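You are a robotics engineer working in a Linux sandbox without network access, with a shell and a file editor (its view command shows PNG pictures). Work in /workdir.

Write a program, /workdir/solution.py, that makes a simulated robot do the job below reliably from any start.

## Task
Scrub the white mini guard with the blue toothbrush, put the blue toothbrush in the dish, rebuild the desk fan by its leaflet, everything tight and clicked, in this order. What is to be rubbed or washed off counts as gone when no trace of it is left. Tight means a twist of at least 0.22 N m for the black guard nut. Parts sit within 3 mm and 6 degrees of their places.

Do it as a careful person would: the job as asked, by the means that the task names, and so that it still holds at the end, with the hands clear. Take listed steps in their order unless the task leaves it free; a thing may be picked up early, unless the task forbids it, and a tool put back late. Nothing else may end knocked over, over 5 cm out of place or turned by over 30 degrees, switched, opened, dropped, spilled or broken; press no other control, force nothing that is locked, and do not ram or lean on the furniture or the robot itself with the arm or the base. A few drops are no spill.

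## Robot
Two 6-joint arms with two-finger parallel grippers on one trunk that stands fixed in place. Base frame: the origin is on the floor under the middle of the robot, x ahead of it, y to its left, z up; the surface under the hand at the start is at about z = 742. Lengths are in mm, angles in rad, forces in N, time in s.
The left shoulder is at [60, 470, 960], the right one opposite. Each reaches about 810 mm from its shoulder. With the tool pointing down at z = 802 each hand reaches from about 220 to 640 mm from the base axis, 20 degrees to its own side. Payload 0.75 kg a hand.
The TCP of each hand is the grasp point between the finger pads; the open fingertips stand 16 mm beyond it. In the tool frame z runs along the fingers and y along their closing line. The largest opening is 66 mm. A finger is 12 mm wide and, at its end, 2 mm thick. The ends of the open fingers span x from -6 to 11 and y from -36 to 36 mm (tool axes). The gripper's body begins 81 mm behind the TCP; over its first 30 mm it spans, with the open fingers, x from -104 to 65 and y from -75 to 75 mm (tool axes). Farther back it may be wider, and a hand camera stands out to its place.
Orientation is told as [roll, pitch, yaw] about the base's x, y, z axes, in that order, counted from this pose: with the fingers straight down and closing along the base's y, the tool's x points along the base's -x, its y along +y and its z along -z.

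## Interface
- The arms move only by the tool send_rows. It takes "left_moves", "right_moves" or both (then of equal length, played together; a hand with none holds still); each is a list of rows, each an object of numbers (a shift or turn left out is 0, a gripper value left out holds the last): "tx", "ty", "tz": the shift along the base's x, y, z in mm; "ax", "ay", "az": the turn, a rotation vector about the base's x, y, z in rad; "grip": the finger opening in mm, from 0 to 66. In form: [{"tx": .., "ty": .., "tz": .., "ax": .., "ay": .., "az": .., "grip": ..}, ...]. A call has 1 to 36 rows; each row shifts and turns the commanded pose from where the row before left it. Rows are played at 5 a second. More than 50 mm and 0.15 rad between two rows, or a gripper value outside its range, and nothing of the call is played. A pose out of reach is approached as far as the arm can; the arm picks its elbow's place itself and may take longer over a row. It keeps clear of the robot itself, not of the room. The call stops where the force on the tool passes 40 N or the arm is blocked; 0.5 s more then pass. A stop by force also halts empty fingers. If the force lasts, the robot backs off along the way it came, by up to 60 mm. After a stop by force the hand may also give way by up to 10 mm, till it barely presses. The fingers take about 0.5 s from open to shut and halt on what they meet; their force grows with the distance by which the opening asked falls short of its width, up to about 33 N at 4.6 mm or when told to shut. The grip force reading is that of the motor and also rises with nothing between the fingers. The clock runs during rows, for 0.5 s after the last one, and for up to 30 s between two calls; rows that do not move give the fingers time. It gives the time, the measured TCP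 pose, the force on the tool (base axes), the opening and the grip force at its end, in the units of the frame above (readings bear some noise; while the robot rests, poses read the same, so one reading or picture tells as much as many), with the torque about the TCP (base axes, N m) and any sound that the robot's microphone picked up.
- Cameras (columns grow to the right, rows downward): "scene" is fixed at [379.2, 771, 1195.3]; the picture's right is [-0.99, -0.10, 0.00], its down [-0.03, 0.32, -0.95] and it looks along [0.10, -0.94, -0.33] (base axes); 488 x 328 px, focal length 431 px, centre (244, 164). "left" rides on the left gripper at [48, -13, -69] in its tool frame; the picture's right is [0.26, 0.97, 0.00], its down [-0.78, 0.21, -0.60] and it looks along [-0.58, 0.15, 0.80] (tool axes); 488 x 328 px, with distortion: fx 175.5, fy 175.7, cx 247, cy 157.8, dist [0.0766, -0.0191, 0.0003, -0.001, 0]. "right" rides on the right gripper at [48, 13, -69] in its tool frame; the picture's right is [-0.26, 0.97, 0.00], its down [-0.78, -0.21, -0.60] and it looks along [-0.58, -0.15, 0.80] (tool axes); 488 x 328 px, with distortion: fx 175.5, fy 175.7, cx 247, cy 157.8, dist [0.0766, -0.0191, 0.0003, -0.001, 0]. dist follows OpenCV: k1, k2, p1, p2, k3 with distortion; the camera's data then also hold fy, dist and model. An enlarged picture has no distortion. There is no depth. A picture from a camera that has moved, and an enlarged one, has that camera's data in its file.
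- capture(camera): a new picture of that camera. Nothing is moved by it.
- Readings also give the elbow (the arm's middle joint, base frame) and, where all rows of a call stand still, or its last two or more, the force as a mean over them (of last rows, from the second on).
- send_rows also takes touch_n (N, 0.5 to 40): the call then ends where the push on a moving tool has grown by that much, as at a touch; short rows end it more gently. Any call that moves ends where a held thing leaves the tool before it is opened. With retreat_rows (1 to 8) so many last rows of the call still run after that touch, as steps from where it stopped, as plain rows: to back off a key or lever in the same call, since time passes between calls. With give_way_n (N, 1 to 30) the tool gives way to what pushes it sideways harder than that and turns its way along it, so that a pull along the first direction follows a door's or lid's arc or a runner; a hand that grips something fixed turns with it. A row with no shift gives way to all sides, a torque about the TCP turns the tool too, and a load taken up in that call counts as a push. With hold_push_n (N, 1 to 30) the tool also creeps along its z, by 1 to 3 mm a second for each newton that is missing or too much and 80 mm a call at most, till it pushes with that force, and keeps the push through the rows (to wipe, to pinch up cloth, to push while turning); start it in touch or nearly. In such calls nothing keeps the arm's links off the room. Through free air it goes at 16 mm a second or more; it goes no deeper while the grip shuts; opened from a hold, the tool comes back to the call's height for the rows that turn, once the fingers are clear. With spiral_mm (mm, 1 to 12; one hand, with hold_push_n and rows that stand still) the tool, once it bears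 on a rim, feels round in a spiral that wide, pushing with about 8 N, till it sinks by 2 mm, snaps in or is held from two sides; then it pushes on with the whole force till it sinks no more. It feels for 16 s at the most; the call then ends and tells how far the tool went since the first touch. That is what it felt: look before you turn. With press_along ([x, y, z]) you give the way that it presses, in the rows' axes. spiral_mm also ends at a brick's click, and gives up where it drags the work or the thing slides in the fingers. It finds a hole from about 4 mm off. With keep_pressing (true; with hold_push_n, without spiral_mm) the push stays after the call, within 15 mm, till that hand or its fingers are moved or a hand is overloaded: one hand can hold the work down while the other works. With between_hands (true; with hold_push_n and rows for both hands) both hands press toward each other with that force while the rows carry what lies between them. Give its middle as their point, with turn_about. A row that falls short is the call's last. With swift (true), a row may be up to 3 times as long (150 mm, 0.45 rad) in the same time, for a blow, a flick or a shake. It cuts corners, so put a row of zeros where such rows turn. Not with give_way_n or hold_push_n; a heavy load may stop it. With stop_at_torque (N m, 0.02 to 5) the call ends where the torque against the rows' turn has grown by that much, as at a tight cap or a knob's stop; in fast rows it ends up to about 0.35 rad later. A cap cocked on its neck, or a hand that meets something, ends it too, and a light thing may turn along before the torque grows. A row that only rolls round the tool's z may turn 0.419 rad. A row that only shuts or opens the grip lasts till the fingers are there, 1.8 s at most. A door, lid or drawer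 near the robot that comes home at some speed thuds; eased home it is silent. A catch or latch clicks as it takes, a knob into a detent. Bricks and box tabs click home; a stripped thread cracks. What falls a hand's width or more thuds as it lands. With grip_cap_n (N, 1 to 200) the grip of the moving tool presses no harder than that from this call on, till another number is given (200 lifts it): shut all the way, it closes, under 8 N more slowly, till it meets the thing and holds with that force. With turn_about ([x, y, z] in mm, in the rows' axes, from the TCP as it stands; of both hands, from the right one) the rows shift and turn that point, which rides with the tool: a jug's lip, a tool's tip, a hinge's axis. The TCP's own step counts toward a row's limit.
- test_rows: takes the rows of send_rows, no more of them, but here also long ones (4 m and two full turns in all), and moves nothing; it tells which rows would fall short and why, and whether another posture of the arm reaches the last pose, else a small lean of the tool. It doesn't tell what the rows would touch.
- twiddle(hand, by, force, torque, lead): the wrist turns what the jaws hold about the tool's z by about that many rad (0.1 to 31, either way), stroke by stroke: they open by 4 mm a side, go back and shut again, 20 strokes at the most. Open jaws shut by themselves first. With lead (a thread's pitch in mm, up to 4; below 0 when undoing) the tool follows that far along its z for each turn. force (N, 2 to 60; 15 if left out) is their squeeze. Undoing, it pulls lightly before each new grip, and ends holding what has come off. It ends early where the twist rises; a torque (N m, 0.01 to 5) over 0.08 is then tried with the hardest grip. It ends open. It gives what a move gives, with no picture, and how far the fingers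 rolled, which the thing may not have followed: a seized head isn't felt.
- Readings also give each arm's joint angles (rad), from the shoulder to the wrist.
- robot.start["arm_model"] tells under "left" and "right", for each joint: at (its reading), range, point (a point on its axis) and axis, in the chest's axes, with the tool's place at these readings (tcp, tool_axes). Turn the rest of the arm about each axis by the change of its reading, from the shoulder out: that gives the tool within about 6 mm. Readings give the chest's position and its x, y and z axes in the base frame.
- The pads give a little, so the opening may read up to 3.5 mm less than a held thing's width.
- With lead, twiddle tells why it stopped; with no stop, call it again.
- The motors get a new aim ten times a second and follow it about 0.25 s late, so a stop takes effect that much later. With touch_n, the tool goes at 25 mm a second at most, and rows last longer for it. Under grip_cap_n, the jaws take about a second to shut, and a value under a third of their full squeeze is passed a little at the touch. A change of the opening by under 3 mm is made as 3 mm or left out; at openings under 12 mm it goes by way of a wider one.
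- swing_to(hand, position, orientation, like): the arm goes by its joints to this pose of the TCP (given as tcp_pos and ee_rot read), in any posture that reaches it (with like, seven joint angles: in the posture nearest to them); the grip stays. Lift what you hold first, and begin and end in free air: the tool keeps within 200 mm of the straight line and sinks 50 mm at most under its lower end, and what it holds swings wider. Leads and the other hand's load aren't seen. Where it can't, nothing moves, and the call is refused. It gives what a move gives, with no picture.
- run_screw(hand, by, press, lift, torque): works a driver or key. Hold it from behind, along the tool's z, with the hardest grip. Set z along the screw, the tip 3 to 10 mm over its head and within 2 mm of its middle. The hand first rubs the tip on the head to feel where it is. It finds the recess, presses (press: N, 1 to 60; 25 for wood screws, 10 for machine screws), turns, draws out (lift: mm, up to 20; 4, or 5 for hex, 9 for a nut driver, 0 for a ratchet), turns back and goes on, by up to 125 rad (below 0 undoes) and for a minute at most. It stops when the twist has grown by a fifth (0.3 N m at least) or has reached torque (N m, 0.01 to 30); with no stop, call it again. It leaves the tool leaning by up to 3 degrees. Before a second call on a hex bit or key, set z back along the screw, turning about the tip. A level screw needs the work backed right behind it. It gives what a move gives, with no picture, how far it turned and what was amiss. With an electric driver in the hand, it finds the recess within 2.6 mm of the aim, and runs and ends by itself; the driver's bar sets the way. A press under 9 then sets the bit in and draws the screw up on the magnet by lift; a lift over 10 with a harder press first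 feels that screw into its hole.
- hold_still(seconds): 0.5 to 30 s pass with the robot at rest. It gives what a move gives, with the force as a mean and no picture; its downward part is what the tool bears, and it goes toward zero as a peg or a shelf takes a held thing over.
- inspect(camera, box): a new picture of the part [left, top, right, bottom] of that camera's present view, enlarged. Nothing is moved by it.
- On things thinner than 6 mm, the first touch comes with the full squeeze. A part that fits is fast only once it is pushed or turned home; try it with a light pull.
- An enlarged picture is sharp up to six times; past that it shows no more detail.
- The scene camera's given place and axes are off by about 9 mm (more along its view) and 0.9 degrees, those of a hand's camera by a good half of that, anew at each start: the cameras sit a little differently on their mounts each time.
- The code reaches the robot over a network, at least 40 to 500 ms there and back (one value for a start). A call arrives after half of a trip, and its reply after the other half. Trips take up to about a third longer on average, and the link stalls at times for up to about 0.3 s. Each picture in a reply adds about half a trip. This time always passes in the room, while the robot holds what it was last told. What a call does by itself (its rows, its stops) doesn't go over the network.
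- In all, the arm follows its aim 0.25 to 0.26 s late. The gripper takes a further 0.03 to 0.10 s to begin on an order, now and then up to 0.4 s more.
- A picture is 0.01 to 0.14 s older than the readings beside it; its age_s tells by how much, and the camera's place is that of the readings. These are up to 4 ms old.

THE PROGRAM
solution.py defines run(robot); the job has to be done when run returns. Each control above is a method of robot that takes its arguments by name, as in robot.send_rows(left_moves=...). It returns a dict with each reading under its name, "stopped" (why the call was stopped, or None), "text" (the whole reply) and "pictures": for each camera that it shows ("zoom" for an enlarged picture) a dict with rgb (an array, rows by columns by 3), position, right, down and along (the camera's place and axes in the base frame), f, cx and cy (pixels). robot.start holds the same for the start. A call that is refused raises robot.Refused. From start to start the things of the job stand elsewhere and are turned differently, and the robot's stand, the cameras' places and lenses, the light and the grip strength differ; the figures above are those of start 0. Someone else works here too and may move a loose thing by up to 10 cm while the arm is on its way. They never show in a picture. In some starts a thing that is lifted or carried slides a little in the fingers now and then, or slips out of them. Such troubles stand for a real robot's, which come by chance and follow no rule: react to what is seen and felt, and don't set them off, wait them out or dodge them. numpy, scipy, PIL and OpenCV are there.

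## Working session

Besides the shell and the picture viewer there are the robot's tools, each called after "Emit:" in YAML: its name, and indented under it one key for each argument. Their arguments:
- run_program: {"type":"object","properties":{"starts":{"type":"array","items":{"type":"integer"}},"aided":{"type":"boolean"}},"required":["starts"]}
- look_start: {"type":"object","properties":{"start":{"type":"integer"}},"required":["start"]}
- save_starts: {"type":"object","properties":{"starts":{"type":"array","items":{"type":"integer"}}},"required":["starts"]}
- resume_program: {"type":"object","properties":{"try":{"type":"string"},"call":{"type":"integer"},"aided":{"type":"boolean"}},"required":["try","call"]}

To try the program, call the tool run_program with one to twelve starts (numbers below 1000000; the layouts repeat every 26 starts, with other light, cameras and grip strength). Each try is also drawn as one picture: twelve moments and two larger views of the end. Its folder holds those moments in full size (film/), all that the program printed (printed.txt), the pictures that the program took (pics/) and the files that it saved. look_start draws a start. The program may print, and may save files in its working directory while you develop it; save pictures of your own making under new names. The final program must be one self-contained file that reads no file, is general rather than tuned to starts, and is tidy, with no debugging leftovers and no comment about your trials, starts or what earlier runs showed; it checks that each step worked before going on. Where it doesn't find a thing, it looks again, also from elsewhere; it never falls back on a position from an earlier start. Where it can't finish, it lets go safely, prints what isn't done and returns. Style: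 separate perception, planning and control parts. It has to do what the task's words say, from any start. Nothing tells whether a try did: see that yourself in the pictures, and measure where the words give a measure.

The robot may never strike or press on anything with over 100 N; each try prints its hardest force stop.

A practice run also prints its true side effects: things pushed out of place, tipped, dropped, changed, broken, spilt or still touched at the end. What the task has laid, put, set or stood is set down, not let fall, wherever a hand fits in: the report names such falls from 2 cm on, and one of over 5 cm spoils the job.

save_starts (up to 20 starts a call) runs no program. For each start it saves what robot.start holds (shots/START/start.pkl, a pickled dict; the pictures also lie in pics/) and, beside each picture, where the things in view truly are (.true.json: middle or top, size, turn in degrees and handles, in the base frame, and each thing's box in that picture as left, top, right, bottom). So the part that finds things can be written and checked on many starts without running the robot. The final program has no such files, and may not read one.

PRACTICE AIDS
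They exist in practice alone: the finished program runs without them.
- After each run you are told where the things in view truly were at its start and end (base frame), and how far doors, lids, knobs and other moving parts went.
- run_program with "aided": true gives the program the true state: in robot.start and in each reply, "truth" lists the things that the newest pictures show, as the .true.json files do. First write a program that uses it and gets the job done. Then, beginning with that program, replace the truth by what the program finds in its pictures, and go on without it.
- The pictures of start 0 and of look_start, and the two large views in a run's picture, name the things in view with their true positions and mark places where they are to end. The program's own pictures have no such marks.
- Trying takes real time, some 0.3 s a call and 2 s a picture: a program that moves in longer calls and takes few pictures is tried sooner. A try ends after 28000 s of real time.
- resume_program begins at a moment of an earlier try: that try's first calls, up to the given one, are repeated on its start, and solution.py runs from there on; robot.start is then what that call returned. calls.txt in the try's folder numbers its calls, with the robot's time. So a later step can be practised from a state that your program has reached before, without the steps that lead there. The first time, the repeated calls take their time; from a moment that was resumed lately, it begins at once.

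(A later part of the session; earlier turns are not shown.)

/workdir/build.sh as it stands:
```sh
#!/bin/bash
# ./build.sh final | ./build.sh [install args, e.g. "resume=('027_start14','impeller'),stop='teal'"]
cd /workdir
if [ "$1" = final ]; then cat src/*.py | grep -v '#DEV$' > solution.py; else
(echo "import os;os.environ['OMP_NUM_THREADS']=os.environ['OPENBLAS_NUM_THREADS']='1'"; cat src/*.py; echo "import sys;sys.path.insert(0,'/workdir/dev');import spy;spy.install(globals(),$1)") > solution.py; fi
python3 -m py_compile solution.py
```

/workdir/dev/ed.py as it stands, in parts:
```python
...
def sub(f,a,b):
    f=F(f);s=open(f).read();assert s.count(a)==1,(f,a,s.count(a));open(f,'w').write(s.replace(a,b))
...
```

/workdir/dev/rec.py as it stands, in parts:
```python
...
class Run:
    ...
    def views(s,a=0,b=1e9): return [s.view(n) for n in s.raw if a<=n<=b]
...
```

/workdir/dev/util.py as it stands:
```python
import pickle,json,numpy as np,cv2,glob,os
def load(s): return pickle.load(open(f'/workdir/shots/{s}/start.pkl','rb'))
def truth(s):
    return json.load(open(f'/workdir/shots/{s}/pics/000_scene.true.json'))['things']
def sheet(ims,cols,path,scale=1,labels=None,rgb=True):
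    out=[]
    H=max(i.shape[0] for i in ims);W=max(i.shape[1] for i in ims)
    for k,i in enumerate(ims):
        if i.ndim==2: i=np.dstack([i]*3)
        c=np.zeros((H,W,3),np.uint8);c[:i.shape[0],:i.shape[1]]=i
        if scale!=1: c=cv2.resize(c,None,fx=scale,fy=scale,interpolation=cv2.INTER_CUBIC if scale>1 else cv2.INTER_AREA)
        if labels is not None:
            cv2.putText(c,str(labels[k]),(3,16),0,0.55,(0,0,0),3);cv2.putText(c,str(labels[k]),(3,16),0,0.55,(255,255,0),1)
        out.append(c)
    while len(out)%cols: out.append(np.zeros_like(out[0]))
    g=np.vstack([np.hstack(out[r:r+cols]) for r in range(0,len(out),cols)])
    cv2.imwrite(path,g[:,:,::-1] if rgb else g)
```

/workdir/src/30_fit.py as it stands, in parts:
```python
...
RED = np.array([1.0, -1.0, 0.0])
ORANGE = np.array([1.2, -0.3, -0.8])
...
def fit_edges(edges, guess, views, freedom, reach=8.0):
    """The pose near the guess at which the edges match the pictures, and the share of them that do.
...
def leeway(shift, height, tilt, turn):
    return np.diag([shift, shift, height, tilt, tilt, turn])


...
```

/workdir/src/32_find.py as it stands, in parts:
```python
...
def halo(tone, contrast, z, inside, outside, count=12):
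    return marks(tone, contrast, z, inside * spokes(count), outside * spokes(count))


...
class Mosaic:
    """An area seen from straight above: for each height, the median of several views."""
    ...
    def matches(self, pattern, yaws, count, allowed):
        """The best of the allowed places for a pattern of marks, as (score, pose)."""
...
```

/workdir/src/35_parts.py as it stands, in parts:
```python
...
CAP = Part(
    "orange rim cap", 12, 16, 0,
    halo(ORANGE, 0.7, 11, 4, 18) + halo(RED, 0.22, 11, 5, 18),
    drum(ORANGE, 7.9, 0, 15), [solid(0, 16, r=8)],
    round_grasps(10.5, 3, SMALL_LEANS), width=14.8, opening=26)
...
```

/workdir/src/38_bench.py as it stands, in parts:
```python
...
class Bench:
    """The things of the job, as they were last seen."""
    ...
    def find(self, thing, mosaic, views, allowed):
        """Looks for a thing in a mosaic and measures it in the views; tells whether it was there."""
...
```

```bash
cd /workdir && cat src/80_job.py; cat dev/spy.py dev/rec.py dev/ed.py dev/scr.py
```

```text
# ======================================================================
# Control: the job
# ======================================================================

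SHAFT_TIP, BOSS_TOP, STUD_TOP = 49.0, 19.5, 9.0
NUT_LOOSE, NUT_TIGHT, IMPELLER_LOOSE, CAP_LOOSE = 10.0, 2.7, 21.0, 42.5
FINAL_TWIST = 0.37


class Job:
    """The steps of the task. Each one starts from how things stand, so that it can be tried again."""

    TRIES = 8

    def __init__(self, robot):
        self.hands = Hands(robot)
        self.bench, self.planner, self.link = self.hands.bench, self.hands.planner, self.hands.link
        self.left, self.right = self.hands.arms.values()
        self.gauged = {}
        self.dusty_level = None

    def steps(self):
        return [("find the things", self.hands.get_bearings),
                ("scrub the white guard", self.scrub),
                ("put the toothbrush in the dish", self.stow_brush),
                ("clear the small parts from round the motor", self.clear_motor),
                ("mount the white guard", self.mount_white_guard),
                ("tighten the guard nut", self.mount_nut),
                ("click the impeller on", self.mount_impeller),
                ("mount the teal guard", self.mount_teal_guard),
                ("click the far rim cap on", functools.partial(self.mount_cap, 1)),
                ("click the near rim cap on", functools.partial(self.mount_cap, -1))]

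    def run(self):
        to_do = self.steps()
        while to_do and self.persist(*to_do[0]):
            to_do.pop(0)
        self.persist("clear the hands", self.clear_hands)
        print("Not done: " + "; ".join(name for name, _ in to_do) if to_do else "The job is done.")

    def persist(self, name, step):
        for attempt in range(self.TRIES):
            try:
                if attempt:
                    self.hands.recover()
                step()
                return True
            except Trouble as trouble:
                print(f"Trying to {name}: {trouble}.")
        return False

    def clear_hands(self):
        for arm in (self.left, self.right):
            if arm.load is self.bench.brush:
                self.stow_brush()
            elif arm.load is not None:
                self.hands.set_down(arm, arm.load.came_from)
        for arm in (self.left, self.right):
            self.hands.park(arm)

    def locate(self, thing):
        if thing.lost:
            self.hands.search(thing)

    def fetch(self, thing, seat):
        """Gets a thing into a hand that can bring it to its seat; returns that hand and the pose to leave it in."""
        if arm := self.hands.holder(thing):
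            self.hands.set_down(arm, thing.came_from)
        self.locate(thing)
        for _ in range(4):
            leg, final = self.planner.next_leg(thing, seat)
            arm = self.hands.pick(thing, leg)
            if final:
                return arm, leg.end
            self.hands.set_down(arm, leg.end)
        raise Trouble(f"the {thing.part.name} gets no nearer to its place")

    # ---- the brush

    @property
    def brush_bed(self):
        return self.bench.dish.pose @ pose(rot_y(-0.07), [0, 0, -3])

    def scrub(self):
        brush, guard = self.bench.brush, self.bench.white
        if self.left.load is not brush:
            if self.right.load is not brush:
                self.fetch(brush, self.brush_bed)
            self.hands.hand_over(self.right, self.left, HEAD_GRASP)
        self.locate(guard)
        self.hands.face(self.right, guard.middle, 430, 0.0, 1.0)
        passes = np.zeros(SECTORS)
        while dusty := self.dusty_sectors():
            sector = min(dusty, key=passes.__getitem__)
            if passes[sector] == 4:
                raise Trouble("the dust does not come off")
            self.check_brush()
            self.scrub_sector(sector, 0.4 + 0.12 * passes[sector])
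            passes[sector] += 1

    def dusty_sectors(self):
        guard, arm = self.bench.white, self.left
        levels = np.full(SECTORS, math.nan)
        for turn in (0.0, 0.9, -0.9):
            self.hands.face(arm, guard.pose[:3, 3], 250, turn, 0.0, 0.17)
            self.hands.match(guard, [self.hands.glance(arm, guard)], leeway(5, 0.5, 0.02, 0.08), 16)
            levels = np.where(np.isnan(levels), dustiness(arm.close_up(guard.pose[:3, 3], 76), guard.pose), levels)
            if np.isfinite(levels).all():
                self.dusty_level = self.dusty_level or np.median(levels)
                return np.flatnonzero(levels > 0.55 * self.dusty_level).tolist()
        raise Trouble("part of the white guard can't be seen")

    def check_brush(self):
        """Sees with both hands' cameras how the brush sits in the left hand, and grips it anew if it has slid."""
        brush, left, right = self.bench.brush, self.left, self.right
        brush.pose = left.pose @ inverse(left.grasp)
        self.hands.match_held(left, [self.hands.glance(right, brush), left.close_up(apply(brush.pose, [75, 0, 14]), 35)])
        slid = difference(left.grasp @ PAD, HEAD_GRASP.tool @ PAD)
        say('   grasp',slid[[0,1,2,4]]*[1,1,1,100]) #DEV
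        if abs(slid[0]) > 7 or abs(slid[2]) > 4.5 or abs(slid[4]) > 0.3:
            self.hands.hand_over(left, right, HANDLE_GRASP)
            raise Trouble("the toothbrush has slid in the fingers")

    def scrub_sector(self, sector, least_tilt, depth=7.0, strokes=8):
        """Brushes along the spokes toward the hub, since outward strokes drag the loose guard along."""
        arm, guard = self.left, self.bench.white
        slant = self.planner.brush_slant(arm.side, arm.grasp, sector, least_tilt)
        outer, inner = (T @ arm.grasp for T in self.planner.stroke(sector, slant))
        self.hands.travel(arm, raised(outer, 25))
        arm.reach(raised(outer, 12), 8, 2, 2)
        lead = 0.2 * difference(inner, outer)[:3]
        for _ in range(strokes):
            outer, inner = (T @ arm.grasp for T in self.planner.stroke(sector, slant))
            arm.line(shifted(inner, lead - depth * UP), 9, by_way_of=raised(outer, -depth))
            lead = np.clip(lead + 0.6 * difference(inner, arm.pose)[:3], [-15, -15, 0], [15, 15, 0])
            say('   stroke',difference(arm.pose,inner)[:3],arm.reading('ft_force'),'%.2f %.0f'%(math.acos(slant[2,2]),np.degrees(wrap(bearing(slant[:,0])-bearing(difference(outer,inner))))),unit(difference(outer,inner)[:2])*10) #DEV
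            arm.line(raised(outer, 14), 12, by_way_of=raised(arm.pose, 16))
            self.hands.match(guard, [self.hands.glance(self.right, guard)], leeway(10, 0.1, 0.002, 0.06), 24)

    def stow_brush(self):
        brush, dish, arm = self.bench.brush, self.bench.dish, self.right
        if self.left.load is brush:
            self.hands.hand_over(self.left, arm, HANDLE_GRASP)
        if arm.load is not brush:
            self.locate(brush)
            if self.brush_in_dish():
                return
            self.fetch(brush, self.brush_bed)
        self.locate(dish)
        self.hands.face(arm, dish.middle, 260)
        self.hands.match(dish, [self.hands.glance(arm, dish)], leeway(4, 0.5, 0.003, 0.03))
        holds = self.planner.holds(BRUSH, self.brush_bed, self.bench.solids(brush))
        if (arm.side, 0) not in holds:
            raise Trouble("the dish is out of reach")
        self.hands.set_down(arm, holds[arm.side, 0][1])
        self.hands.measure(arm, brush, leeway(4, 3, 0.05, 0.04))
        if not self.brush_in_dish():
            raise Trouble("the toothbrush does not lie in the dish")

    def brush_in_dish(self):
        ends = apply(inverse(self.bench.dish.pose) @ self.bench.brush.pose, [(-93, 0, 23), (93, 0, 14)])
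        return (np.abs(ends) < [110, 24, 22]).all()

    # ---- the fan

    def gauge(self, base):
        """Has each hand measure a part that others are to be mounted on."""
        for side in SIDES:
            self.hands.measure(self.hands.use(side), base, leeway(3, 2, 0.005, 0.03))
            self.gauged[side, base] = base.pose

    def seat(self, base, height, along=0.0):
        """The pose on the motor's top, or on the white guard, that is so high and so far toward the motor's neck."""
        way = math.copysign(1, base.pose[:3, 0] @ self.bench.motor.pose[:3, 0])
        return base.pose @ pose(p=[way * along, 0, height + (MOTOR_TOP if base.part is MOTOR else 0)])

    def mount(self, thing, base, seat, gates):
        """Fetches a part and lowers it onto its seat; returns the arm, which still holds it."""
        arm, end = self.fetch(thing, seat)
        self.hands.fit_on(arm, self.gauged[arm.side, base] @ inverse(base.pose) @ end, gates)
        thing.mounted = True
        return arm

    def confirm(self, arm, thing, seat, height=2.5):
        """Checks that a part sits on its seat, as an arm sees them."""
        thing.mounted = False
        self.hands.measure(arm, thing, leeway(3, 3, 0.03, 0.03))
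        off = inverse(seat) @ thing.pose
        turn = abs(wrap(yaw_of(off), thing.part.period)) if thing.part.period else 0
        if norm(off[:2, 3]) > 3 or abs(off[2, 3]) > height or max(tilt_of(off), turn) > 0.09:
            raise Trouble(f"the {thing.part.name} does not sit in its place")
        thing.mounted = True

    def clear_motor(self):
        bench = self.bench
        cover = np.vstack([placed(WHITE_GUARD.solids, self.seat(bench.motor, 0)),
                           placed(TEAL_GUARD.solids, self.seat(bench.motor, TAB_TOP))])
        seats = [self.seat(bench.motor, NUT_LOOSE)] + [self.seat(bench.motor, CAP_LOOSE, s * PIN_REACH) for s in BOTH]
        for thing, seat in zip([bench.nut, *bench.caps], seats):
            if arm := self.hands.holder(thing):
                self.hands.set_down(arm, thing.came_from)
            self.locate(thing)
            if leg := self.planner.clearing_leg(thing, seat, cover):
                self.hands.set_down(self.hands.pick(thing, leg), leg.end)
        self.gauge(bench.motor)

    def mount_white_guard(self):
        guard, motor = self.bench.white, self.bench.motor
        seat = self.seat(motor, 0)
        if not guard.mounted:
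            self.hands.release(self.mount(guard, motor, seat, [BOSS_TOP, STUD_TOP]))
        self.confirm(self.hands.use("right"), guard, seat)

    def mount_nut(self):
        nut, motor = self.bench.nut, self.bench.motor
        if not nut.mounted:
            self.hands.release(self.mount(nut, motor, self.seat(motor, NUT_LOOSE), [BOSS_TOP - NUT_LOOSE]))
        arm = self.hands.use("right")
        self.run_nut_down(arm)
        self.tighten_nut(arm)
        nut.pose = self.seat(motor, NUT_TIGHT)
        self.confirm(arm, nut, nut.pose)
        self.gauge(self.bench.white)

    def over_nut(self, arm, roll):
        """The upright tool pose that grips the nut's top, clear of the studs, at this roll of the wrist."""
        axis = self.seat(self.bench.motor, STUD_TOP + 2.5 + 16)[:3, 3]
        return pose(tool_rotation(bearing(axis - arm.kin.shoulder) - roll), axis)

    def regrip_nut(self, arm, roll, force):
        arm.set_fingers(52)
        arm.roll(roll - arm.kin.sign * arm.joints[5], 0.41, -1.3)
        arm.settle(self.over_nut(arm, roll), 0.9, 5)
        arm.set_fingers(0, force)
        if abs(arm.opening - NUT.width) > 3:
            arm.set_fingers(52)
            self.bench.nut.mounted = False
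            raise Lost(self.bench.nut)

    def run_nut_down(self, arm):
        arm.set_fingers(54)
        self.hands.travel(arm, raised(self.over_nut(arm, -2.8), 45))
        arm.reach(raised(self.over_nut(arm, -2.8), 16), 10, 1.5, 3)
        arm.line(self.over_nut(arm, -2.8), 6)
        for _ in range(12):
            self.regrip_nut(arm, -2.8, 12)
            if arm.roll(5.6, 0.41, 1.3, stop_at_torque=0.15):
                arm.relax()
                return
        arm.set_fingers(52)
        raise Trouble("the nut turns without getting tight")

    def tighten_nut(self, arm):
        self.regrip_nut(arm, -1.5, 200)
        twist = 0.0
        for _ in range(45):
            arm.roll(0.04 if twist > 0.12 else 0.08, 0.04)
            twist = arm.reading("moment")[2]
            if twist > FINAL_TWIST:
                break
        arm.relax()
        arm.set_fingers(52)
        arm.line(raised(arm.pose, 45))
        if twist < 0.8 * FINAL_TWIST:
            raise Trouble("the nut is not tight yet")

    def click_home(self, thing):
        """Presses a mounted part down until it snaps: in the grip first, then with the fingertips."""
        def snapped():
            return "snap" in "".join(self.link.sounds).rpartition("pop")[2]

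        if arm := self.hands.holder(thing):
            arm.press(19, snapped)
            self.hands.release(arm)
        if snapped():
            return
        side, touch = self.planner.fingertip_press(thing)
        arm = self.hands.use(side)
        arm.set_fingers(0)
        self.hands.travel(arm, raised(touch, 15))
        arm.reach(raised(touch, 4), 6)
        arm.line(raised(touch, -2), 3)
        arm.press(34, snapped)
        arm.line(raised(arm.pose, 25))
        if not snapped():
            raise Trouble(f"the {thing.part.name} has not clicked")

    def mount_impeller(self):
        impeller, motor = self.bench.impeller, self.bench.motor
        if not impeller.mounted:
            self.link.sounds.clear()
            self.mount(impeller, motor, self.seat(motor, IMPELLER_LOOSE), [SHAFT_TIP - IMPELLER_LOOSE])
        self.click_home(impeller)

    def mount_teal_guard(self):
        guard, white = self.bench.teal, self.bench.white
        seat = self.seat(white, TAB_TOP)
        if not guard.mounted:
            self.hands.release(self.mount(guard, white, seat, [16]))
        self.confirm(self.hands.use("right"), guard, seat)

    def mount_cap(self, end):
        cap, white = self.bench.caps[end < 0], self.bench.white
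        if not cap.mounted:
            self.link.sounds.clear()
            self.mount(cap, white, self.seat(white, CAP_LOOSE, end * PIN_REACH), [11.5])
        self.click_home(cap)


def run(robot):
    Job(robot).run()
"""dev-only tracing: trace.txt, fit overlays (fits/), views.pkl (jpeg), checkpoints (ck.pkl)"""
import pickle,time,os,sys,glob,json,numpy as np,cv2,math,traceback
np.set_printoptions(precision=1,suppress=True,linewidth=200)
def install(G,resume=None,stop=None,exp=None):
    cv2.setNumThreads(1)
    S=dict(n=0,t=0,job=None,fit=0,depth=0);f=open('trace.txt','w',buffering=1);os.makedirs('fits',exist_ok=True);data=open('data.pkl','wb')
    def say(*a): print('%d %.0f'%(S['n'],S['t']),*a,file=f)
    def dump(*a): pickle.dump(a,data);data.flush()
    G['print']=lambda *a:(say('!!',*a),print(*a));G['say']=say
    six=lambda d:' '.join('%.1f'%x for x in d[:3])+' /'+' '.join('%.0f'%(x*1e3) for x in d[3:])
    call0=G['Link'].call
    def call(self,name,**k):
        r=call0(self,name,**k);S['n']+=1;S['t']=r.get('time',S['t'])
        if r.get('stopped') or r.get('heard'): say('**',name,r.get('stopped'),r.get('heard'))
        if name=='send_rows' and S['job']: dump('rows',S['n'],k,{x:y for x,y in r.items() if x not in('text','pictures','truth')},{h:a.command for h,a in S['job'].hands.arms.items()})
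        return r
    def state(job):
        b=job.bench;ix=lambda t:None if t is None else b.things.index(t)
        return dict(things=[{k:v for k,v in t.__dict__.items() if k!='part'} for t in b.things],plane=b.plane,fixtures=b.fixtures,dusty=job.dusty_level,
             gauged={(s,ix(t)):v for (s,t),v in job.gauged.items()},arms={h:(a.kin.joint_error,a.kin.mount_error,a.command,a.lead,ix(a.load),a.grasp) for h,a in job.hands.arms.items()})
    G['Link'].call=call
    v0=G['View'].__init__
    def vinit(self,p,kin,op):
        v0(self,p,kin,op);self.n=S['n'];dump('view',S['n'],dict(p,rgb=cv2.imencode('.png',self.rgb)[1]),kin.sign,op)
    G['View'].__init__=vinit
    fit0=G['fit_edges'];parts=[p for p in G.values() if isinstance(p,G['Part'])]
    def fit(E,T,V,fr,reach=8.):
        r=fit0(E,T,V,fr,reach);nm=next((p.name for p in parts if p.edges is E),'?');who=sys._getframe(2).f_code.co_name
        dump('fit',S['n'],nm,T,[v.n for v in V],fr,reach,r.pose,r.share,who)
        say('  fit',nm.split()[0],who,'%.2f'%r.share,'at',r.pose[:3,3],'d',six(G['difference'](r.pose,T)));return r
    G['fit_edges']=fit
    def wrap(owner,name,before=None,after=None):
        g=G[name] if owner is None else getattr(G[owner],name);static=owner and isinstance(G[owner].__dict__[name],staticmethod)
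        def w(*a,**k):
            if before: before(*a,**k)
            n=S['n'];r=g(*a,**k);S['used']=S['n']-n
            if after: after(r,*a,**k)
            return r
        if owner is None: G[name]=w
        else: setattr(G[owner],name,staticmethod(w) if static else w)
    def cal(r,V,K): say('cal %.2f'%r,*[np.r_[k.joint_error*1e3,k.mount_error[:3]] for k in K]);dump('cal',[(k.sign,k.joint_error,k.mount_error) for k in K])
    wrap(None,'calibrate',after=cal)
    wrap(None,'dustiness',after=lambda r,*a:say('  dust',(r*100).round()))
    wrap('Hands','pick',lambda s,t,l:say('pick',t.part.name,l.side,'cost %.0f lean %.2f'%(l.cost,math.acos(-(l.start@l.grasp.tool)[2,2])),l.start[:3,3],'->',l.end[:3,3]))
    wrap('Hands','take',after=lambda r,s,a,*x:say('  took',a.opening))
    for n in('set_down','hand_over','search','recover','fit_on'): wrap('Hands',n,lambda *a,n=n,**k:say(n))
    wrap('Hands','descend',after=lambda r,a,g,*x:say('  descend',r,six(G['difference'](a.pose,g)),a.reading('ft_force')))
    wrap('Arm','settle',after=lambda r,a,T,tol=.6,tries=8:tol<1 and say('  settle',S['used'],six(G['difference'](a.pose,T))))
    wrap('Arm','relax',lambda a:say('  relax',sys._getframe(2).f_code.co_name,a.pose[:3,3],a.reading('ft_force'),a.reading('moment')[2]))
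    def ck(job,name,step):
        say('=====',name,'cpu %.0f'%time.process_time());dump('ck',S['n'],S['t'],name,state(job))
        if stop and stop in name: raise SystemExit
    wrap('Job','persist',ck)
    def run(robot):
        if resume:
            D=records(resume[0]);c=[d for d in D if d[0]=='ck' and resume[1] in d[3]][0];st=c[4];S['n']=c[1]
            robot.start['pictures']=[d for d in D if d[0]=='start'][0][1]
        dump('start',robot.start['pictures'])
        job=S['job']=G['Job'](robot)
        if resume:
            b=job.bench;b.plane,b.fixtures,job.dusty_level=st['plane'],st['fixtures'],st['dusty']
            for t,d in zip(b.things,st['things']): t.__dict__.update(d)
            job.gauged={(s,b.things[i]):v for (s,i),v in st['gauged'].items()}
            for h,a in job.hands.arms.items():
                a.kin.joint_error,a.kin.mount_error,a.command,a.lead,i,a.grasp=st['arms'][h];a.load=None if i is None else b.things[i]
            cal(0,0,[a.kin for a in job.hands.arms.values()]);steps=job.steps();i=[n for n,_ in steps].index(c[3]);job.steps=lambda:steps[i:];job.left.pause()
        try:
            if exp: exec(compile(open('/workdir/dev/'+exp).read(),exp,'exec'),dict(G,job=job,S=S,D=D if resume else None,six=six))
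            else: job.run()
        except SystemExit: pass
        except Exception: say('CRASH',traceback.format_exc(-3));print('CRASH')
    G['run']=run
def records(run):
    f=open(glob.glob(f'/workdir/runs/{run}*/data.pkl')[0] if not os.path.exists(f'/workdir/runs/{run}') else f'/workdir/runs/{run}/data.pkl','rb');D=[]
    while True:
        try: D.append(pickle.load(f))
        except Exception: return D
"""load a dev run: R=Run('027_start14'); R.views {n:View}; R.fits; R.rows; R.show(ns)"""
from S import *
from util import *
from logs import draw,top,side,ortho,groups,tri
import spy,sys
PARTS={p.name:p for p in list(globals().values()) if isinstance(p,Part)}
class Run:
    def __init__(s,run):
        s.D=D=spy.records(run);s.K=K={1:Kinematics('right'),-1:Kinematics('left')}
        for d in D:
            if d[0]=='cal':
                for g,a,b in d[1]: K[g].joint_error,K[g].mount_error=a,b
        s.raw={d[1]:d for d in D if d[0]=='view'};s.fits=[d for d in D if d[0]=='fit'];s.rows={d[1]:d for d in D if d[0]=='rows'};s.cks=[d for d in D if d[0]=='ck']
    def view(s,n):
        d=s.raw[n];v=View(dict(d[2],rgb=cv2.imdecode(d[2]['rgb'],1)),s.K[d[3]],d[4]);v.n=n;return v
    def views(s,a=0,b=1e9): return [s.view(n) for n in s.raw if a<=n<=b]
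    def tool(s,n,h):
        r=s.rows[n][3];k=s.K[1 if h=='right' else -1]
        return k.forward(k.joints(pose(Rotation.from_euler('xyz',r[h+'_ee_rot']).as_matrix()@TOOL_DOWN,r[h+'_tcp_pos']))+k.joint_error)
    def cmd(s,n,h):
        k=s.K[1 if h=='right' else -1];T=s.rows[n][4][h]
        for r in s.rows[n][2].get(h+'_moves',[]): T=nudged(T,np.array([r.get(x,0) for x in('tx','ty','tz','ax','ay','az')],float))
        return k.forward(k.joints(T)+k.joint_error)
    def bench(s,word):
        st=[d for d in s.cks if word in d[3]][0][4];b=Bench();b.plane,b.fixtures=st['plane'],st['fixtures']
        for t,d in zip(b.things,st['things']): t.__dict__.update(d)
        return b
    def show(s,ns,cols=4,w=360,path='/workdir/v/a.png'):
        ims=[];L=[]
        for n in ns:
            F=[f for f in s.fits if f[1]==n and len(f[4])<6]
            f=max(F,key=lambda f:f[8]) if F else None
            for m in (f[4] if f else [n]):
                v=s.view(m);k=w/max(v.rgb.shape[1],v.rgb.shape[0]*1.25)
                ims.append(draw(v,PARTS[f[2]].edges,f[7],k) if f and f[2] in PARTS else cv2.resize(v.rgb,None,fx=k,fy=k,interpolation=cv2.INTER_AREA));L.append(f'{m}'+(' %.2f'%f[8] if f else ''))
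        sheet(ims,min(cols,len(ims)),path,labels=L)
if __name__=='__main__':
    Run(sys.argv[1]).show([int(a) for a in sys.argv[2:]],w=int(os.environ.get('W',360)),cols=int(os.environ.get('C',4)))
import glob
def F(k): return glob.glob(f'/workdir/src/{k}*.py')[0] if str(k).isdigit() else '/workdir/'+k
def sub(f,a,b):
    f=F(f);s=open(f).read();assert s.count(a)==1,(f,a,s.count(a));open(f,'w').write(s.replace(a,b))
def span(f,a,b,new):
    f=F(f);s=open(f).read();i=s.index(a);j=s.index(b,i) if b else len(s);open(f,'w').write(s[:i]+new+s[j:])
import sys,re,glob
for f in sorted(glob.glob(f'/workdir/runs/{sys.argv[1]}*/trace.txt')):
  print(f.split('/')[-2]);g=[];st=[];gr='';gs=[]
  for l in open(f):
    w=l.split()
    if 'fit white scrub_sector' in l: d=l.split(' d ')[1].replace('/','').split();u=st[-1][2];g.append('%.0f'%((float(d[0])*float(u[0])+float(d[1])*float(u[1]))/10));gs.append(w[5])
    elif '   grasp' in l: gr=' '.join(re.findall(r'\[(.*?)\]',l)[0].split())
    elif 'stroke' in l: st.append([x.replace(',',' ').split() for x in re.findall(r'\[(.*?)\]',l)]);sl=l.split(']')[2].split('[')[0]
    elif ' dust [' in l or '!!' in l or '**' in l or 'CRASH' in l or '===== put' in l:
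        print(' '.join(l.replace('.','').split())[:110],*(['| out',*g,'| Fz',*['%.0f'%float(s[1][2]) for s in st],'| dz',st[-1][0][2],'| g',gr,'|',sl,min(gs or [0])] if st else []));g=[];st=[];gs=[]
        if '===== put' in l: break
```

```bash
cd /workdir && cat dev/an24.py; ls runs | tail -30; ls runs/015*; cat dev/S.py dev/util.py; sed -n 1,60p dev/logs.py
```

```text
from rec import *
R=Run('027_start14');V=R.views(0,72);wide=[v for v in V if v.lens.dist is not None];nar=[v for v in V if v.lens.dist is None];b=R.bench('scrub')
m=Mosaic(wide,*Bench.AREA,742.)
for p in (CAP,NUT,DISH): print(p.name,[(round(s,2),*T[:2,3].round().tolist()) for s,T in m.matches(p.pattern,np.arange(0,p.period or .01,.05),5,b.on_mat)])
c=np.array([531.8,-152.5,745]);ims=[]
for v in wide:
    if v.shows(c[None,None])[0,0] and unit(v.eye-c)[2]>.5: ims.append(top(v,c+8*UP,30,2,0))
sheet(ims,10,'../v/a.png')
011_start14
012_start14
013_start14
014_start14
015_start10
015_start4
015_start5
015_start6
016_start14
017_start14
018_start14
019_start14
020_start14
021_start14
022_start14
023_start14
024_start14
025_start14
026_start14
027_start1
027_start14
028_start1
029_start1
030_start1
031_start1
032_start1
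033_start1
034_start1
035_start14
036_start14
runs/015_start10:
calls.txt
film
film.png
log.pkl
pics
printed.txt
solution.py

runs/015_start4:
calls.txt
film
film.png
log.pkl
pics
printed.txt
solution.py

runs/015_start5:
calls.txt
film
film.png
log.pkl
pics
printed.txt
solution.py

runs/015_start6:
calls.txt
film
film.png
log.pkl
pics
printed.txt
solution.py
import os
os.environ.setdefault('OMP_NUM_THREADS','1');os.environ.setdefault('OPENBLAS_NUM_THREADS','1')
import glob as _g
for _f in sorted(_g.glob('/workdir/src/*.py')): exec(compile(open(_f).read(),_f,'exec'),globals())
np.set_printoptions(precision=2,suppress=True,linewidth=200)
cv2.setNumThreads(1)
import pickle,json,numpy as np,cv2,glob,os
def load(s): return pickle.load(open(f'/workdir/shots/{s}/start.pkl','rb'))
def truth(s):
    return json.load(open(f'/workdir/shots/{s}/pics/000_scene.true.json'))['things']
def sheet(ims,cols,path,scale=1,labels=None,rgb=True):
    out=[]
    H=max(i.shape[0] for i in ims);W=max(i.shape[1] for i in ims)
    for k,i in enumerate(ims):
        if i.ndim==2: i=np.dstack([i]*3)
        c=np.zeros((H,W,3),np.uint8);c[:i.shape[0],:i.shape[1]]=i
        if scale!=1: c=cv2.resize(c,None,fx=scale,fy=scale,interpolation=cv2.INTER_CUBIC if scale>1 else cv2.INTER_AREA)
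        if labels is not None:
            cv2.putText(c,str(labels[k]),(3,16),0,0.55,(0,0,0),3);cv2.putText(c,str(labels[k]),(3,16),0,0.55,(255,255,0),1)
        out.append(c)
    while len(out)%cols: out.append(np.zeros_like(out[0]))
    g=np.vstack([np.hstack(out[r:r+cols]) for r in range(0,len(out),cols)])
    cv2.imwrite(path,g[:,:,::-1] if rgb else g)
from S import *
from util import *
def views(run):
    L=pickle.load(open(glob.glob(f'/workdir/runs/{run}*/log.pkl')[0],'rb'));K={h:Kinematics(h) for h in SIDES};out=[];name='cal'
    for n,k,r in L:
        if n=='note' and 'cal' in k:
            for h,(a,b) in k['cal'].items(): K[h].joint_error,K[h].mount_error=a,b
    last=None;call=-1
    for n,k,r in L:
        call+=n!='note'
        if 'left_tcp_pos' in r: last=r
        if n=='note' and 'name' in k: name=k['name']
        if n in('capture','inspect') and k['camera']!='scene':
            v=View(list(r['pictures'].values())[0],K[k['camera']],last[k['camera']+'_gripper_width']);v.name=name;v.truth=r.get('truth');v.call=call;v.side=k['camera'];out.append(v)
    return out,K,L
def tri(obs):
    A=np.zeros((3,3));b=np.zeros(3)
    for v,px in obs:
        d=v.directions([px])[0];P=np.eye(3)-np.outer(d,d);A+=P;b+=P@v.eye
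    X=np.linalg.solve(A,b);return X,[round(float(norm(v.project(X)-px)),1) for v,px in obs]
def ortho(v,o,ex,ey,xr,yr,s,grid=10):
    xs=np.arange(xr[0],xr[1],1/s);ys=np.arange(yr[1],yr[0],-1/s)
    P=np.array(o,float)+xs[None,:,None]*np.array(ex,float)+ys[:,None,None]*np.array(ey,float)
    px=v.project(P).astype(np.float32);im=cv2.remap(v.rgb,px[...,0],px[...,1],cv2.INTER_LINEAR);g=im.copy()
    if not grid: return im
    for x in range(int(math.ceil(xr[0]/grid))*grid,int(xr[1]),grid):
        c=int(round((x-xr[0])*s));cv2.line(g,(c,0),(c,9999),(0,0,255),1)
    for y in range(int(math.ceil(yr[0]/grid))*grid,int(yr[1]),grid):
        c=int(round((yr[1]-y)*s));cv2.line(g,(0,c),(9999,c),(0,0,255),1)
    im=cv2.addWeighted(im,.65,g,.35,0);k=grid*(1 if grid*s>28 else 2)
    for x in range(int(math.ceil(xr[0]/k))*k,int(xr[1]),k): cv2.putText(im,str(x),(int((x-xr[0])*s)+1,10),0,.35,(255,0,255),1)
    for y in range(int(math.ceil(yr[0]/k))*k,int(yr[1]),k): cv2.putText(im,str(y),(1,int((yr[1]-y)*s)-1),0,.35,(255,0,255),1)
    return im
def side(v,c,xr,yr,s,grid=10):
    d=np.array(c,float)-v.eye;return ortho(v,c,unit(np.cross(d,UP)),UP,xr,yr,s,grid)
def top(v,c,r,s,grid=10,yaw=0): return ortho(v,c,heading(yaw),heading(yaw+math.pi/2),(-r,r),(-r,r),s,grid)
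def draw(v,edges,T,s=1):
    p=Profiles(edges,T,[v],3);im=cv2.resize(v.rgb,None,fx=s,fy=s)
    if len(p.rows):
        o,st=p.peaks(.4+p.pixel)
        for q,ok in zip((v.project(p.points)+.5)*s-.5,(abs(o)<.5+.7*p.pixel)&(st>.08)): cv2.circle(im,tuple(int(round(c*8)) for c in q),9,(0,0,255) if ok else (255,0,0),-1,cv2.LINE_AA,3)
    return im
def groups(gs,T,V):
    out=[]
    for g in gs:
        p=Profiles(g,T,V,4)
        if len(p.rows): o,s=p.peaks(1.5+p.pixel);out.append('%.2f/%.2f'%(np.median(o),np.median(s)))
        else: out.append('-')
    return ' '.join(out)
```

```bash
cd /workdir/dev && cat > an25.py <<'E'
from rec import *
import logs
def surveys():
    for r in ('027_start14','027_start1'):
        R=Run(r);V=R.views(0,72);yield r,[v for v in V if v.lens.dist is not None],[v for v in V if v.lens.dist is None]
    for r in ('015_start4','015_start5','015_start6','015_start10'):
        V=logs.views(r)[0];yield r,[v for v in V if v.lens.dist is not None],[v for v in V if v.lens.dist is None]
if __name__=='__main__':
  P={'old':CAP.pattern,'a':halo(ORANGE,.5,13,4,17)+halo(RED,.16,13,4,17),'b':halo(ORANGE,.45,15,4,16)+halo(RED,.16,15,4,16),'c':halo(ORANGE,.45,15,4,16)+halo(RED,.2,7,3,18)}
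  for r,wide,nar in surveys():
    b=Bench();m=Mosaic(wide,*Bench.AREA,742.);b.find(b.motor,m,nar,b.on_mat);print(r,len(wide))
    for k,p in P.items():
        print('  ',k,*['%.2f/%.2f(%d,%d)'%(s,fit_edges(CAP.edges,T,nar,leeway(4,2,.005,.001),10).share,*T[:2,3]) for s,T in m.matches(p,[0.],5,b.on_mat)])
E
python3 an25.py
```

```text
027_start14 28
   old 0.68/0.75(407,-117) 0.52/0.46(617,40) 0.51/0.73(530,-152) 0.47/0.47(372,60) 0.45/0.31(675,-295)
   a 0.83/0.75(407,-120) 0.78/0.73(535,-152) 0.61/0.46(617,40) 0.60/0.46(375,62) 0.54/0.22(782,-177)
   b 0.82/0.73(532,-152) 0.77/0.75(407,-122) 0.59/0.41(617,42) 0.56/0.16(780,-235) 0.55/0.46(375,62)
   c 0.82/0.75(405,-122) 0.72/0.73(530,-157) 0.57/0.46(375,62) 0.56/0.46(617,40) 0.49/0.08(462,-295)
027_start1 28
   old 0.85/0.89(390,25) 0.83/0.75(545,-180) 0.49/0.17(467,-255) 0.47/0.44(415,167) 0.43/0.17(425,-255)
   a 0.98/0.89(390,25) 0.97/0.75(542,-180) 0.61/0.43(415,170) 0.55/0.18(465,-255) 0.53/0.43(637,192)
   b 0.99/0.89(390,25) 0.98/0.75(542,-180) 0.56/0.43(415,170) 0.56/0.21(457,-255) 0.54/0.18(487,-257)
   c 0.97/0.89(390,25) 0.97/0.75(545,-180) 0.54/0.21(460,-255) 0.54/0.44(415,167) 0.51/0.17(425,-255)
015_start4 28
   old 0.91/0.92(677,310) 0.68/0.65(457,87) 0.57/0.21(512,-212) 0.52/0.19(492,-215) 0.50/0.19(467,-212)
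   a 0.98/0.92(677,310) 0.90/0.65(455,87) 0.64/0.44(430,225) 0.63/0.19(495,-212) 0.60/0.21(515,-215)
   b 0.95/0.92(675,310) 0.93/0.65(455,90) 0.65/0.24(502,-215) 0.65/0.44(430,225) 0.61/0.18(477,-215)
   c 0.98/0.92(675,310) 0.78/0.65(457,85) 0.65/0.22(500,-215) 0.60/0.18(470,-215) 0.57/0.44(430,225)
015_start5 28
   old 0.82/0.80(437,-105) 0.80/0.87(500,-85) 0.52/0.44(675,82) 0.48/0.39(432,87) 0.47/0.11(462,-337)
   a 0.98/0.80(437,-105) 0.95/0.87(500,-85) 0.63/0.43(675,85) 0.60/0.38(432,90) 0.57/0.27(670,-297)
   b 0.98/0.80(435,-105) 0.92/0.87(500,-82) 0.62/0.43(675,85) 0.61/0.21(437,-152) 0.56/0.26(667,-297)
   c 0.94/0.87(497,-85) 0.92/0.80(435,-105) 0.55/0.44(675,82) 0.52/0.38(432,90) 0.50/0.11(457,-335)
015_start6 28
   old 0.74/0.79(402,-185) 0.65/0.74(452,37) 0.47/0.41(397,175) 0.46/0.23(457,-247) 0.42/0.41(640,125)
   a 0.93/0.79(402,-185) 0.80/0.74(455,35) 0.65/0.41(397,175) 0.55/0.23(437,-140) 0.54/0.41(642,127)
   b 0.91/0.79(402,-185) 0.77/0.74(452,35) 0.65/0.41(397,175) 0.54/0.23(432,-47) 0.52/0.23(435,-137)
   c 0.89/0.79(400,-187) 0.82/0.74(452,37) 0.56/0.41(397,175) 0.51/0.23(457,-247) 0.51/0.41(642,127)
015_start10 28
   old 0.93/0.96(500,205) 0.80/0.69(540,-245) 0.50/0.13(465,-372) 0.47/0.17(467,-340) 0.47/0.19(437,-242)
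   a 0.99/0.96(500,205) 0.96/0.68(542,-245) 0.65/0.19(435,-245) 0.55/0.26(432,-152) 0.55/0.53(662,75)
   b 0.99/0.96(497,205) 0.96/0.69(540,-245) 0.63/0.19(435,-245) 0.57/0.14(462,-372) 0.57/0.15(470,-340)
   c 0.99/0.96(497,202) 0.89/0.69(540,-245) 0.58/0.13(467,-372) 0.56/0.19(435,-245) 0.54/0.15(470,-340)
```

```bash
cd /workdir/dev && python3 - <<'E'
from ed import *
sub(35,"halo(ORANGE, 0.7, 11, 4, 18) + halo(RED, 0.22, 11, 5, 18)","halo(ORANGE, 0.45, 15, 4, 16) + halo(RED, 0.16, 15, 4, 16)")
E
cd .. && ./build.sh
```

```text
(no output)
```

Emit:
run_program:
  starts: [40,28,29,33]

```text
start 40: the program ran to its end; ended at 909 s after 674 calls; force stops 0; side effects: none; picture: runs/037_start40/film.png
truly, at the start (base frame, mm): blue toothbrush middle [474.0, -308.0, 759.0], turned -179.0 degrees; white mini guard middle [372.0, 59.0, 769.0], turned -15.0 degrees; dish top [325.0, -221.0, 746.0], turned -90.0 degrees; teal front guard middle [675.0, -211.0, 765.0], turned -180.0 degrees; black guard nut middle [643.0, 171.0, 749.0], turned -83.0 degrees; yellow impeller middle [624.0, 33.0, 762.0], turned 115.0 degrees; orange rim cap middle [529.0, -155.0, 750.0], turned 61.0 degrees; orange rim cap middle [405.0, -120.0, 750.0], turned -88.0 degrees; dish middle [325.0, -221.0, 748.0], turned -90.0 degrees; brass thumb nut middle [315.0, 250.0, 749.0], turned 90.0 degrees; yellow shaft cap middle [368.0, 251.0, 753.0], turned 90.0 degrees; brass thumb nut middle [315.0, 302.0, 749.0], turned 90.0 degrees; brush rest middle [445.0, -308.0, 752.0], turned -89.0 degrees; white thermal fuse middle [368.0, 306.0, 754.0], turned -90.0 degrees; front motor shield middle [450.0, 281.0, 756.0], turned -90.0 degrees; brass thumb nut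 middle [315.0, 354.0, 749.0], turned 90.0 degrees
truly, at the end (base frame, mm): blue toothbrush middle [324.0, -224.0, 752.0], turned -93.0 degrees; white mini guard middle [561.0, -68.0, 771.0], turned -45.0 degrees; dish top [325.0, -221.0, 746.0], turned -90.0 degrees; teal front guard middle [675.0, -211.0, 765.0], turned 180.0 degrees; black guard nut middle [643.0, 171.0, 749.0], turned -83.0 degrees; yellow impeller middle [665.0, 49.0, 762.0], turned 169.0 degrees; orange rim cap middle [527.0, -160.0, 750.0], turned 60.0 degrees; orange rim cap middle [405.0, -120.0, 750.0], turned -88.0 degrees; black capacitor middle [377.0, 368.0, 757.0], turned -90.0 degrees; white thermal fuse middle [368.0, 306.0, 754.0], turned -90.0 degrees; rear motor frame middle [490.0, 466.0, 796.0], turned -90.0 degrees; brown plug middle [475.0, -579.0, 770.0], turned 90.0 degrees; brown lead middle [493.0, -486.0, 751.0]; brass thumb nut middle [315.0, 250.0, 749.0], turned 90.0 degrees; brush rest middle [445.0, -308.0, 752.0], turned -89.0 degrees; yellow shaft cap middle [368.0, 251.0, 753.0], turned 90.0 degrees
Trying to scrub the white guard: the white mini guard is not where it was.
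Trying to scrub the white guard: the white mini guard is not where it was.
Trying to scrub the white guard: the white mini guard is not where it was.
Trying to scrub the white guard: the white mini guard is not where it was.
Trying to scrub the white guard: the white mini guard can't be found.
Trying to scrub the white guard: the white mini guard is not where it was.
Trying to scrub the white guard: the white mini guard can't be found.
Trying to scrub the white guard: the white mini guard can't be found.
Not done: scrub the white guard; put the toothbrush in the dish; clear the small parts from round the motor; mount the white guard; tighten the guard nut; click the impeller on; mount the teal guard; click the far rim cap on; click the near rim cap on

start 28: the program ran to its end; ended at 1012 s after 614 calls; force stops 0; side effects: sf brush is still touched; picture: runs/037_start28/film.png
truly, at the start (base frame, mm): blue toothbrush middle [479.0, -236.0, 759.0], turned -180.0 degrees; white mini guard middle [441.0, 175.0, 769.0], turned -84.0 degrees; dish top [325.0, -121.0, 746.0], turned -90.0 degrees; teal front guard middle [670.0, -91.0, 765.0], turned -179.0 degrees; black guard nut middle [650.0, 290.0, 749.0], turned -80.0 degrees; yellow impeller middle [692.0, 153.0, 762.0], turned -89.0 degrees; orange rim cap middle [394.0, 3.0, 750.0], turned 143.0 degrees; orange rim cap middle [511.0, -188.0, 750.0], turned 8.0 degrees; dish middle [325.0, -121.0, 748.0], turned -90.0 degrees; yellow shaft cap middle [368.0, 351.0, 753.0], turned 90.0 degrees; brass thumb nut middle [315.0, 350.0, 749.0], turned 90.0 degrees; brush rest middle [450.0, -236.0, 752.0], turned -90.0 degrees; white thermal fuse middle [368.0, 406.0, 754.0], turned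 -90.0 degrees; front motor shield middle [450.0, 381.0, 756.0], turned -90.0 degrees; brass thumb nut middle [315.0, 402.0, 749.0], turned 90.0 degrees; rotor middle [565.0, 371.0, 820.0], turned 90.0 degrees
truly, at the end (base frame, mm): blue toothbrush middle [396.0, -13.0, 939.0], turned -77.0 degrees; white mini guard middle [485.0, 61.0, 769.0], turned -141.0 degrees; dish top [325.0, -121.0, 746.0], turned -90.0 degrees; teal front guard middle [670.0, -91.0, 765.0], turned -179.0 degrees; black guard nut middle [650.0, 290.0, 749.0], turned -80.0 degrees; yellow impeller middle [692.0, 153.0, 762.0], turned -89.0 degrees; orange rim cap middle [414.0, -30.0, 750.0], turned 133.0 degrees; orange rim cap middle [511.0, -188.0, 750.0], turned 8.0 degrees; dish middle [325.0, -121.0, 748.0], turned -90.0 degrees; brush rest middle [450.0, -236.0, 752.0], turned -90.0 degrees; yellow shaft cap middle [368.0, 351.0, 753.0], turned 90.0 degrees; brass thumb nut middle [315.0, 350.0, 749.0], turned 90.0 degrees; front motor shield middle [450.0, 381.0, 756.0], turned -90.0 degrees; brown lead middle [493.0, -386.0, 751.0]; rotor middle [565.0, 371.0, 820.0], turned 90.0 degrees; white thermal fuse middle [368.0, 406.0, 754.0], turned -90.0 degrees
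Trying to scrub the white guard: the white mini guard is not where it was.
Trying to scrub the white guard: the white mini guard is not where it was.
Trying to scrub the white guard: the white mini guard is not where it was.
Trying to scrub the white guard: the white mini guard is not where it was.
Trying to scrub the white guard: the toothbrush has slid in the fingers.
Trying to scrub the white guard: the white mini guard is not where it was.
Trying to scrub the white guard: the white mini guard is not where it was.
Trying to scrub the white guard: the white mini guard is not where it was.
Trying to clear the hands: the blue toothbrush is not where it was.
Trying to clear the hands: there is no free way for the hand.
Trying to clear the hands: there is no free way for the hand.
Trying to clear the hands: there is no free way for the hand.
Trying to clear the hands: there is no free way for the hand.
Trying to clear the hands: there is no free way for the hand.
Trying to clear the hands: there is no free way for the hand.
Trying to clear the hands: there is no free way for the hand.
Not done: scrub the white guard; put the toothbrush in the dish; clear the small parts from round the motor; mount the white guard; tighten the guard nut; click the impeller on; mount the teal guard; click the far rim cap on; click the near rim cap on

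start 29: the program ran to its end; ended at 707 s after 554 calls; force stops 0; side effects: sf brush is still touched; picture: runs/037_start29/film.png
truly, at the start (base frame, mm): blue toothbrush middle [512.0, -199.0, 759.0], turned -180.0 degrees; white mini guard middle [416.0, 224.0, 769.0], turned -7.0 degrees; dish top [325.0, -71.0, 746.0], turned -90.0 degrees; teal front guard middle [675.0, -61.0, 765.0], turned -180.0 degrees; black guard nut middle [604.0, 319.0, 749.0], turned 92.0 degrees; yellow impeller middle [687.0, 193.0, 762.0], turned 110.0 degrees; orange rim cap middle [490.0, 57.0, 750.0], turned 98.0 degrees; orange rim cap middle [438.0, -129.0, 750.0], turned 83.0 degrees; dish middle [325.0, -71.0, 748.0], turned -90.0 degrees; yellow shaft cap middle [368.0, 401.0, 753.0], turned 90.0 degrees; brass thumb nut middle [315.0, 400.0, 749.0], turned 90.0 degrees; rotor middle [565.0, 421.0, 820.0], turned 90.0 degrees; front motor shield middle [450.0, 431.0, 756.0], turned -90.0 degrees; white thermal fuse middle [368.0, 456.0, 754.0], turned -90.0 degrees; brass thumb nut middle [315.0, 452.0, 749.0], turned 90.0 degrees; drilled block middle [565.0, 421.0, 764.0], turned 90.0 degrees
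truly, at the end (base frame, mm): blue toothbrush middle [569.0, 237.0, 907.0], turned 44.0 degrees; white mini guard middle [567.0, 246.0, 772.0], turned 31.0 degrees; dish top [325.0, -71.0, 746.0], turned -90.0 degrees; teal front guard middle [675.0, -61.0, 765.0], turned -180.0 degrees; black guard nut middle [612.0, 335.0, 749.0], turned 94.0 degrees; yellow impeller middle [692.0, 194.0, 764.0], turned 112.0 degrees; orange rim cap middle [490.0, 57.0, 750.0], turned 98.0 degrees; rotor middle [565.0, 421.0, 820.0], turned 90.0 degrees; drilled block middle [565.0, 421.0, 764.0], turned 90.0 degrees; front motor shield middle [450.0, 431.0, 756.0], turned -90.0 degrees; yellow shaft cap middle [368.0, 401.0, 753.0], turned 90.0 degrees; dish middle [325.0, -71.0, 748.0], turned -90.0 degrees; brass thumb nut middle [315.0, 400.0, 749.0], turned 90.0 degrees; white thermal fuse middle [368.0, 456.0, 754.0], turned -90.0 degrees; brass thumb nut middle [315.0, 452.0, 749.0], turned 90.0 degrees; black capacitor middle [377.0, 518.0, 757.0], turned -90.0 degrees
Trying to scrub the white guard: the white mini guard is not where it was.
Trying to scrub the white guard: the white mini guard is not where it was.
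Trying to scrub the white guard: the toothbrush has slid in the fingers.
Trying to scrub the white guard: the white mini guard is not where it was.
Trying to scrub the white guard: the white mini guard is not where it was.
Trying to scrub the white guard: the white mini guard is not where it was.
Trying to scrub the white guard: the white mini guard is not where it was.
Trying to scrub the white guard: the white mini guard is not where it was.
Trying to clear the hands: there is no free way for the hand.
Trying to clear the hands: there is no free way for the hand.
Trying to clear the hands: there is no free way for the hand.
Trying to clear the hands: there is no free way for the hand.
Trying to clear the hands: there is no free way for the hand.
Trying to clear the hands: there is no free way for the hand.
Trying to clear the hands: there is no free way for the hand.
Trying to clear the hands: there is no free way for the hand.
Not done: scrub the white guard; put the toothbrush in the dish; clear the small parts from round the motor; mount the white guard; tighten the guard nut; click the impeller on; mount the teal guard; click the far rim cap on; click the near rim cap on

start 33: the program ran to its end; ended at 2402 s after 1744 calls; force stops 0; side effects: none; picture: runs/037_start33/film.png
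truly, at the start (base frame, mm): blue toothbrush middle [520.0, -301.0, 759.0], turned -178.0 degrees; white mini guard middle [458.0, 44.0, 769.0], turned -91.0 degrees; dish top [375.0, -221.0, 746.0], turned -90.0 degrees; teal front guard middle [725.0, -211.0, 765.0], turned -180.0 degrees; black guard nut middle [545.0, 204.0, 749.0], turned 179.0 degrees; yellow impeller middle [703.0, 92.0, 762.0], turned -23.0 degrees; orange rim cap middle [561.0, -107.0, 750.0], turned 168.0 degrees; orange rim cap middle [592.0, -152.0, 750.0], turned -163.0 degrees; dish middle [375.0, -221.0, 748.0], turned -90.0 degrees; brass thumb nut middle [365.0, 250.0, 749.0], turned 90.0 degrees; yellow shaft cap middle [418.0, 251.0, 753.0], turned 90.0 degrees; brass thumb nut middle [365.0, 302.0, 749.0], turned 90.0 degrees; brush rest middle [491.0, -302.0, 752.0], turned -88.0 degrees; white thermal fuse middle [418.0, 306.0, 754.0], turned -90.0 degrees; brass thumb nut middle [365.0, 354.0, 749.0], turned 90.0 degrees; front motor shield middle [500.0, 281.0, 756.0], turned -90.0 degrees
truly, at the end (base frame, mm): blue toothbrush middle [520.0, -301.0, 759.0], turned -178.0 degrees; white mini guard middle [458.0, 44.0, 769.0], turned -91.0 degrees; dish top [375.0, -221.0, 746.0], turned -90.0 degrees; teal front guard middle [725.0, -211.0, 765.0], turned -180.0 degrees; black guard nut middle [545.0, 204.0, 749.0], turned 179.0 degrees; yellow impeller middle [703.0, 92.0, 762.0], turned -23.0 degrees; orange rim cap middle [561.0, -107.0, 750.0], turned 168.0 degrees; orange rim cap middle [592.0, -152.0, 750.0], turned -163.0 degrees; brass thumb nut middle [365.0, 406.0, 749.0], turned 90.0 degrees; blue bearing cover middle [430.0, 454.0, 754.0], turned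 90.0 degrees; brass thumb nut middle [365.0, 354.0, 749.0], turned 90.0 degrees; black capacitor middle [427.0, 368.0, 757.0], turned -90.0 degrees; brass thumb nut middle [365.0, 302.0, 749.0], turned 90.0 degrees; white thermal fuse middle [418.0, 306.0, 754.0], turned -90.0 degrees; brass thumb nut middle [365.0, 250.0, 749.0], turned 90.0 degrees; rear motor frame middle [540.0, 466.0, 796.0], turned -90.0 degrees
Trying to find the things: not found: black guard nut.
Trying to find the things: not found: black guard nut.
Trying to find the things: not found: black guard nut.
Trying to find the things: not found: black guard nut.
Trying to find the things: not found: black guard nut.
Trying to find the things: not found: black guard nut.
Trying to find the things: not found: black guard nut.
Trying to find the things: not found: black guard nut.
Not done: find the things; scrub the white guard; put the toothbrush in the dish; clear the small parts from round the motor; mount the white guard; tighten the guard nut; click the impeller on; mount the teal guard; click the far rim cap on; click the near rim cap on
```

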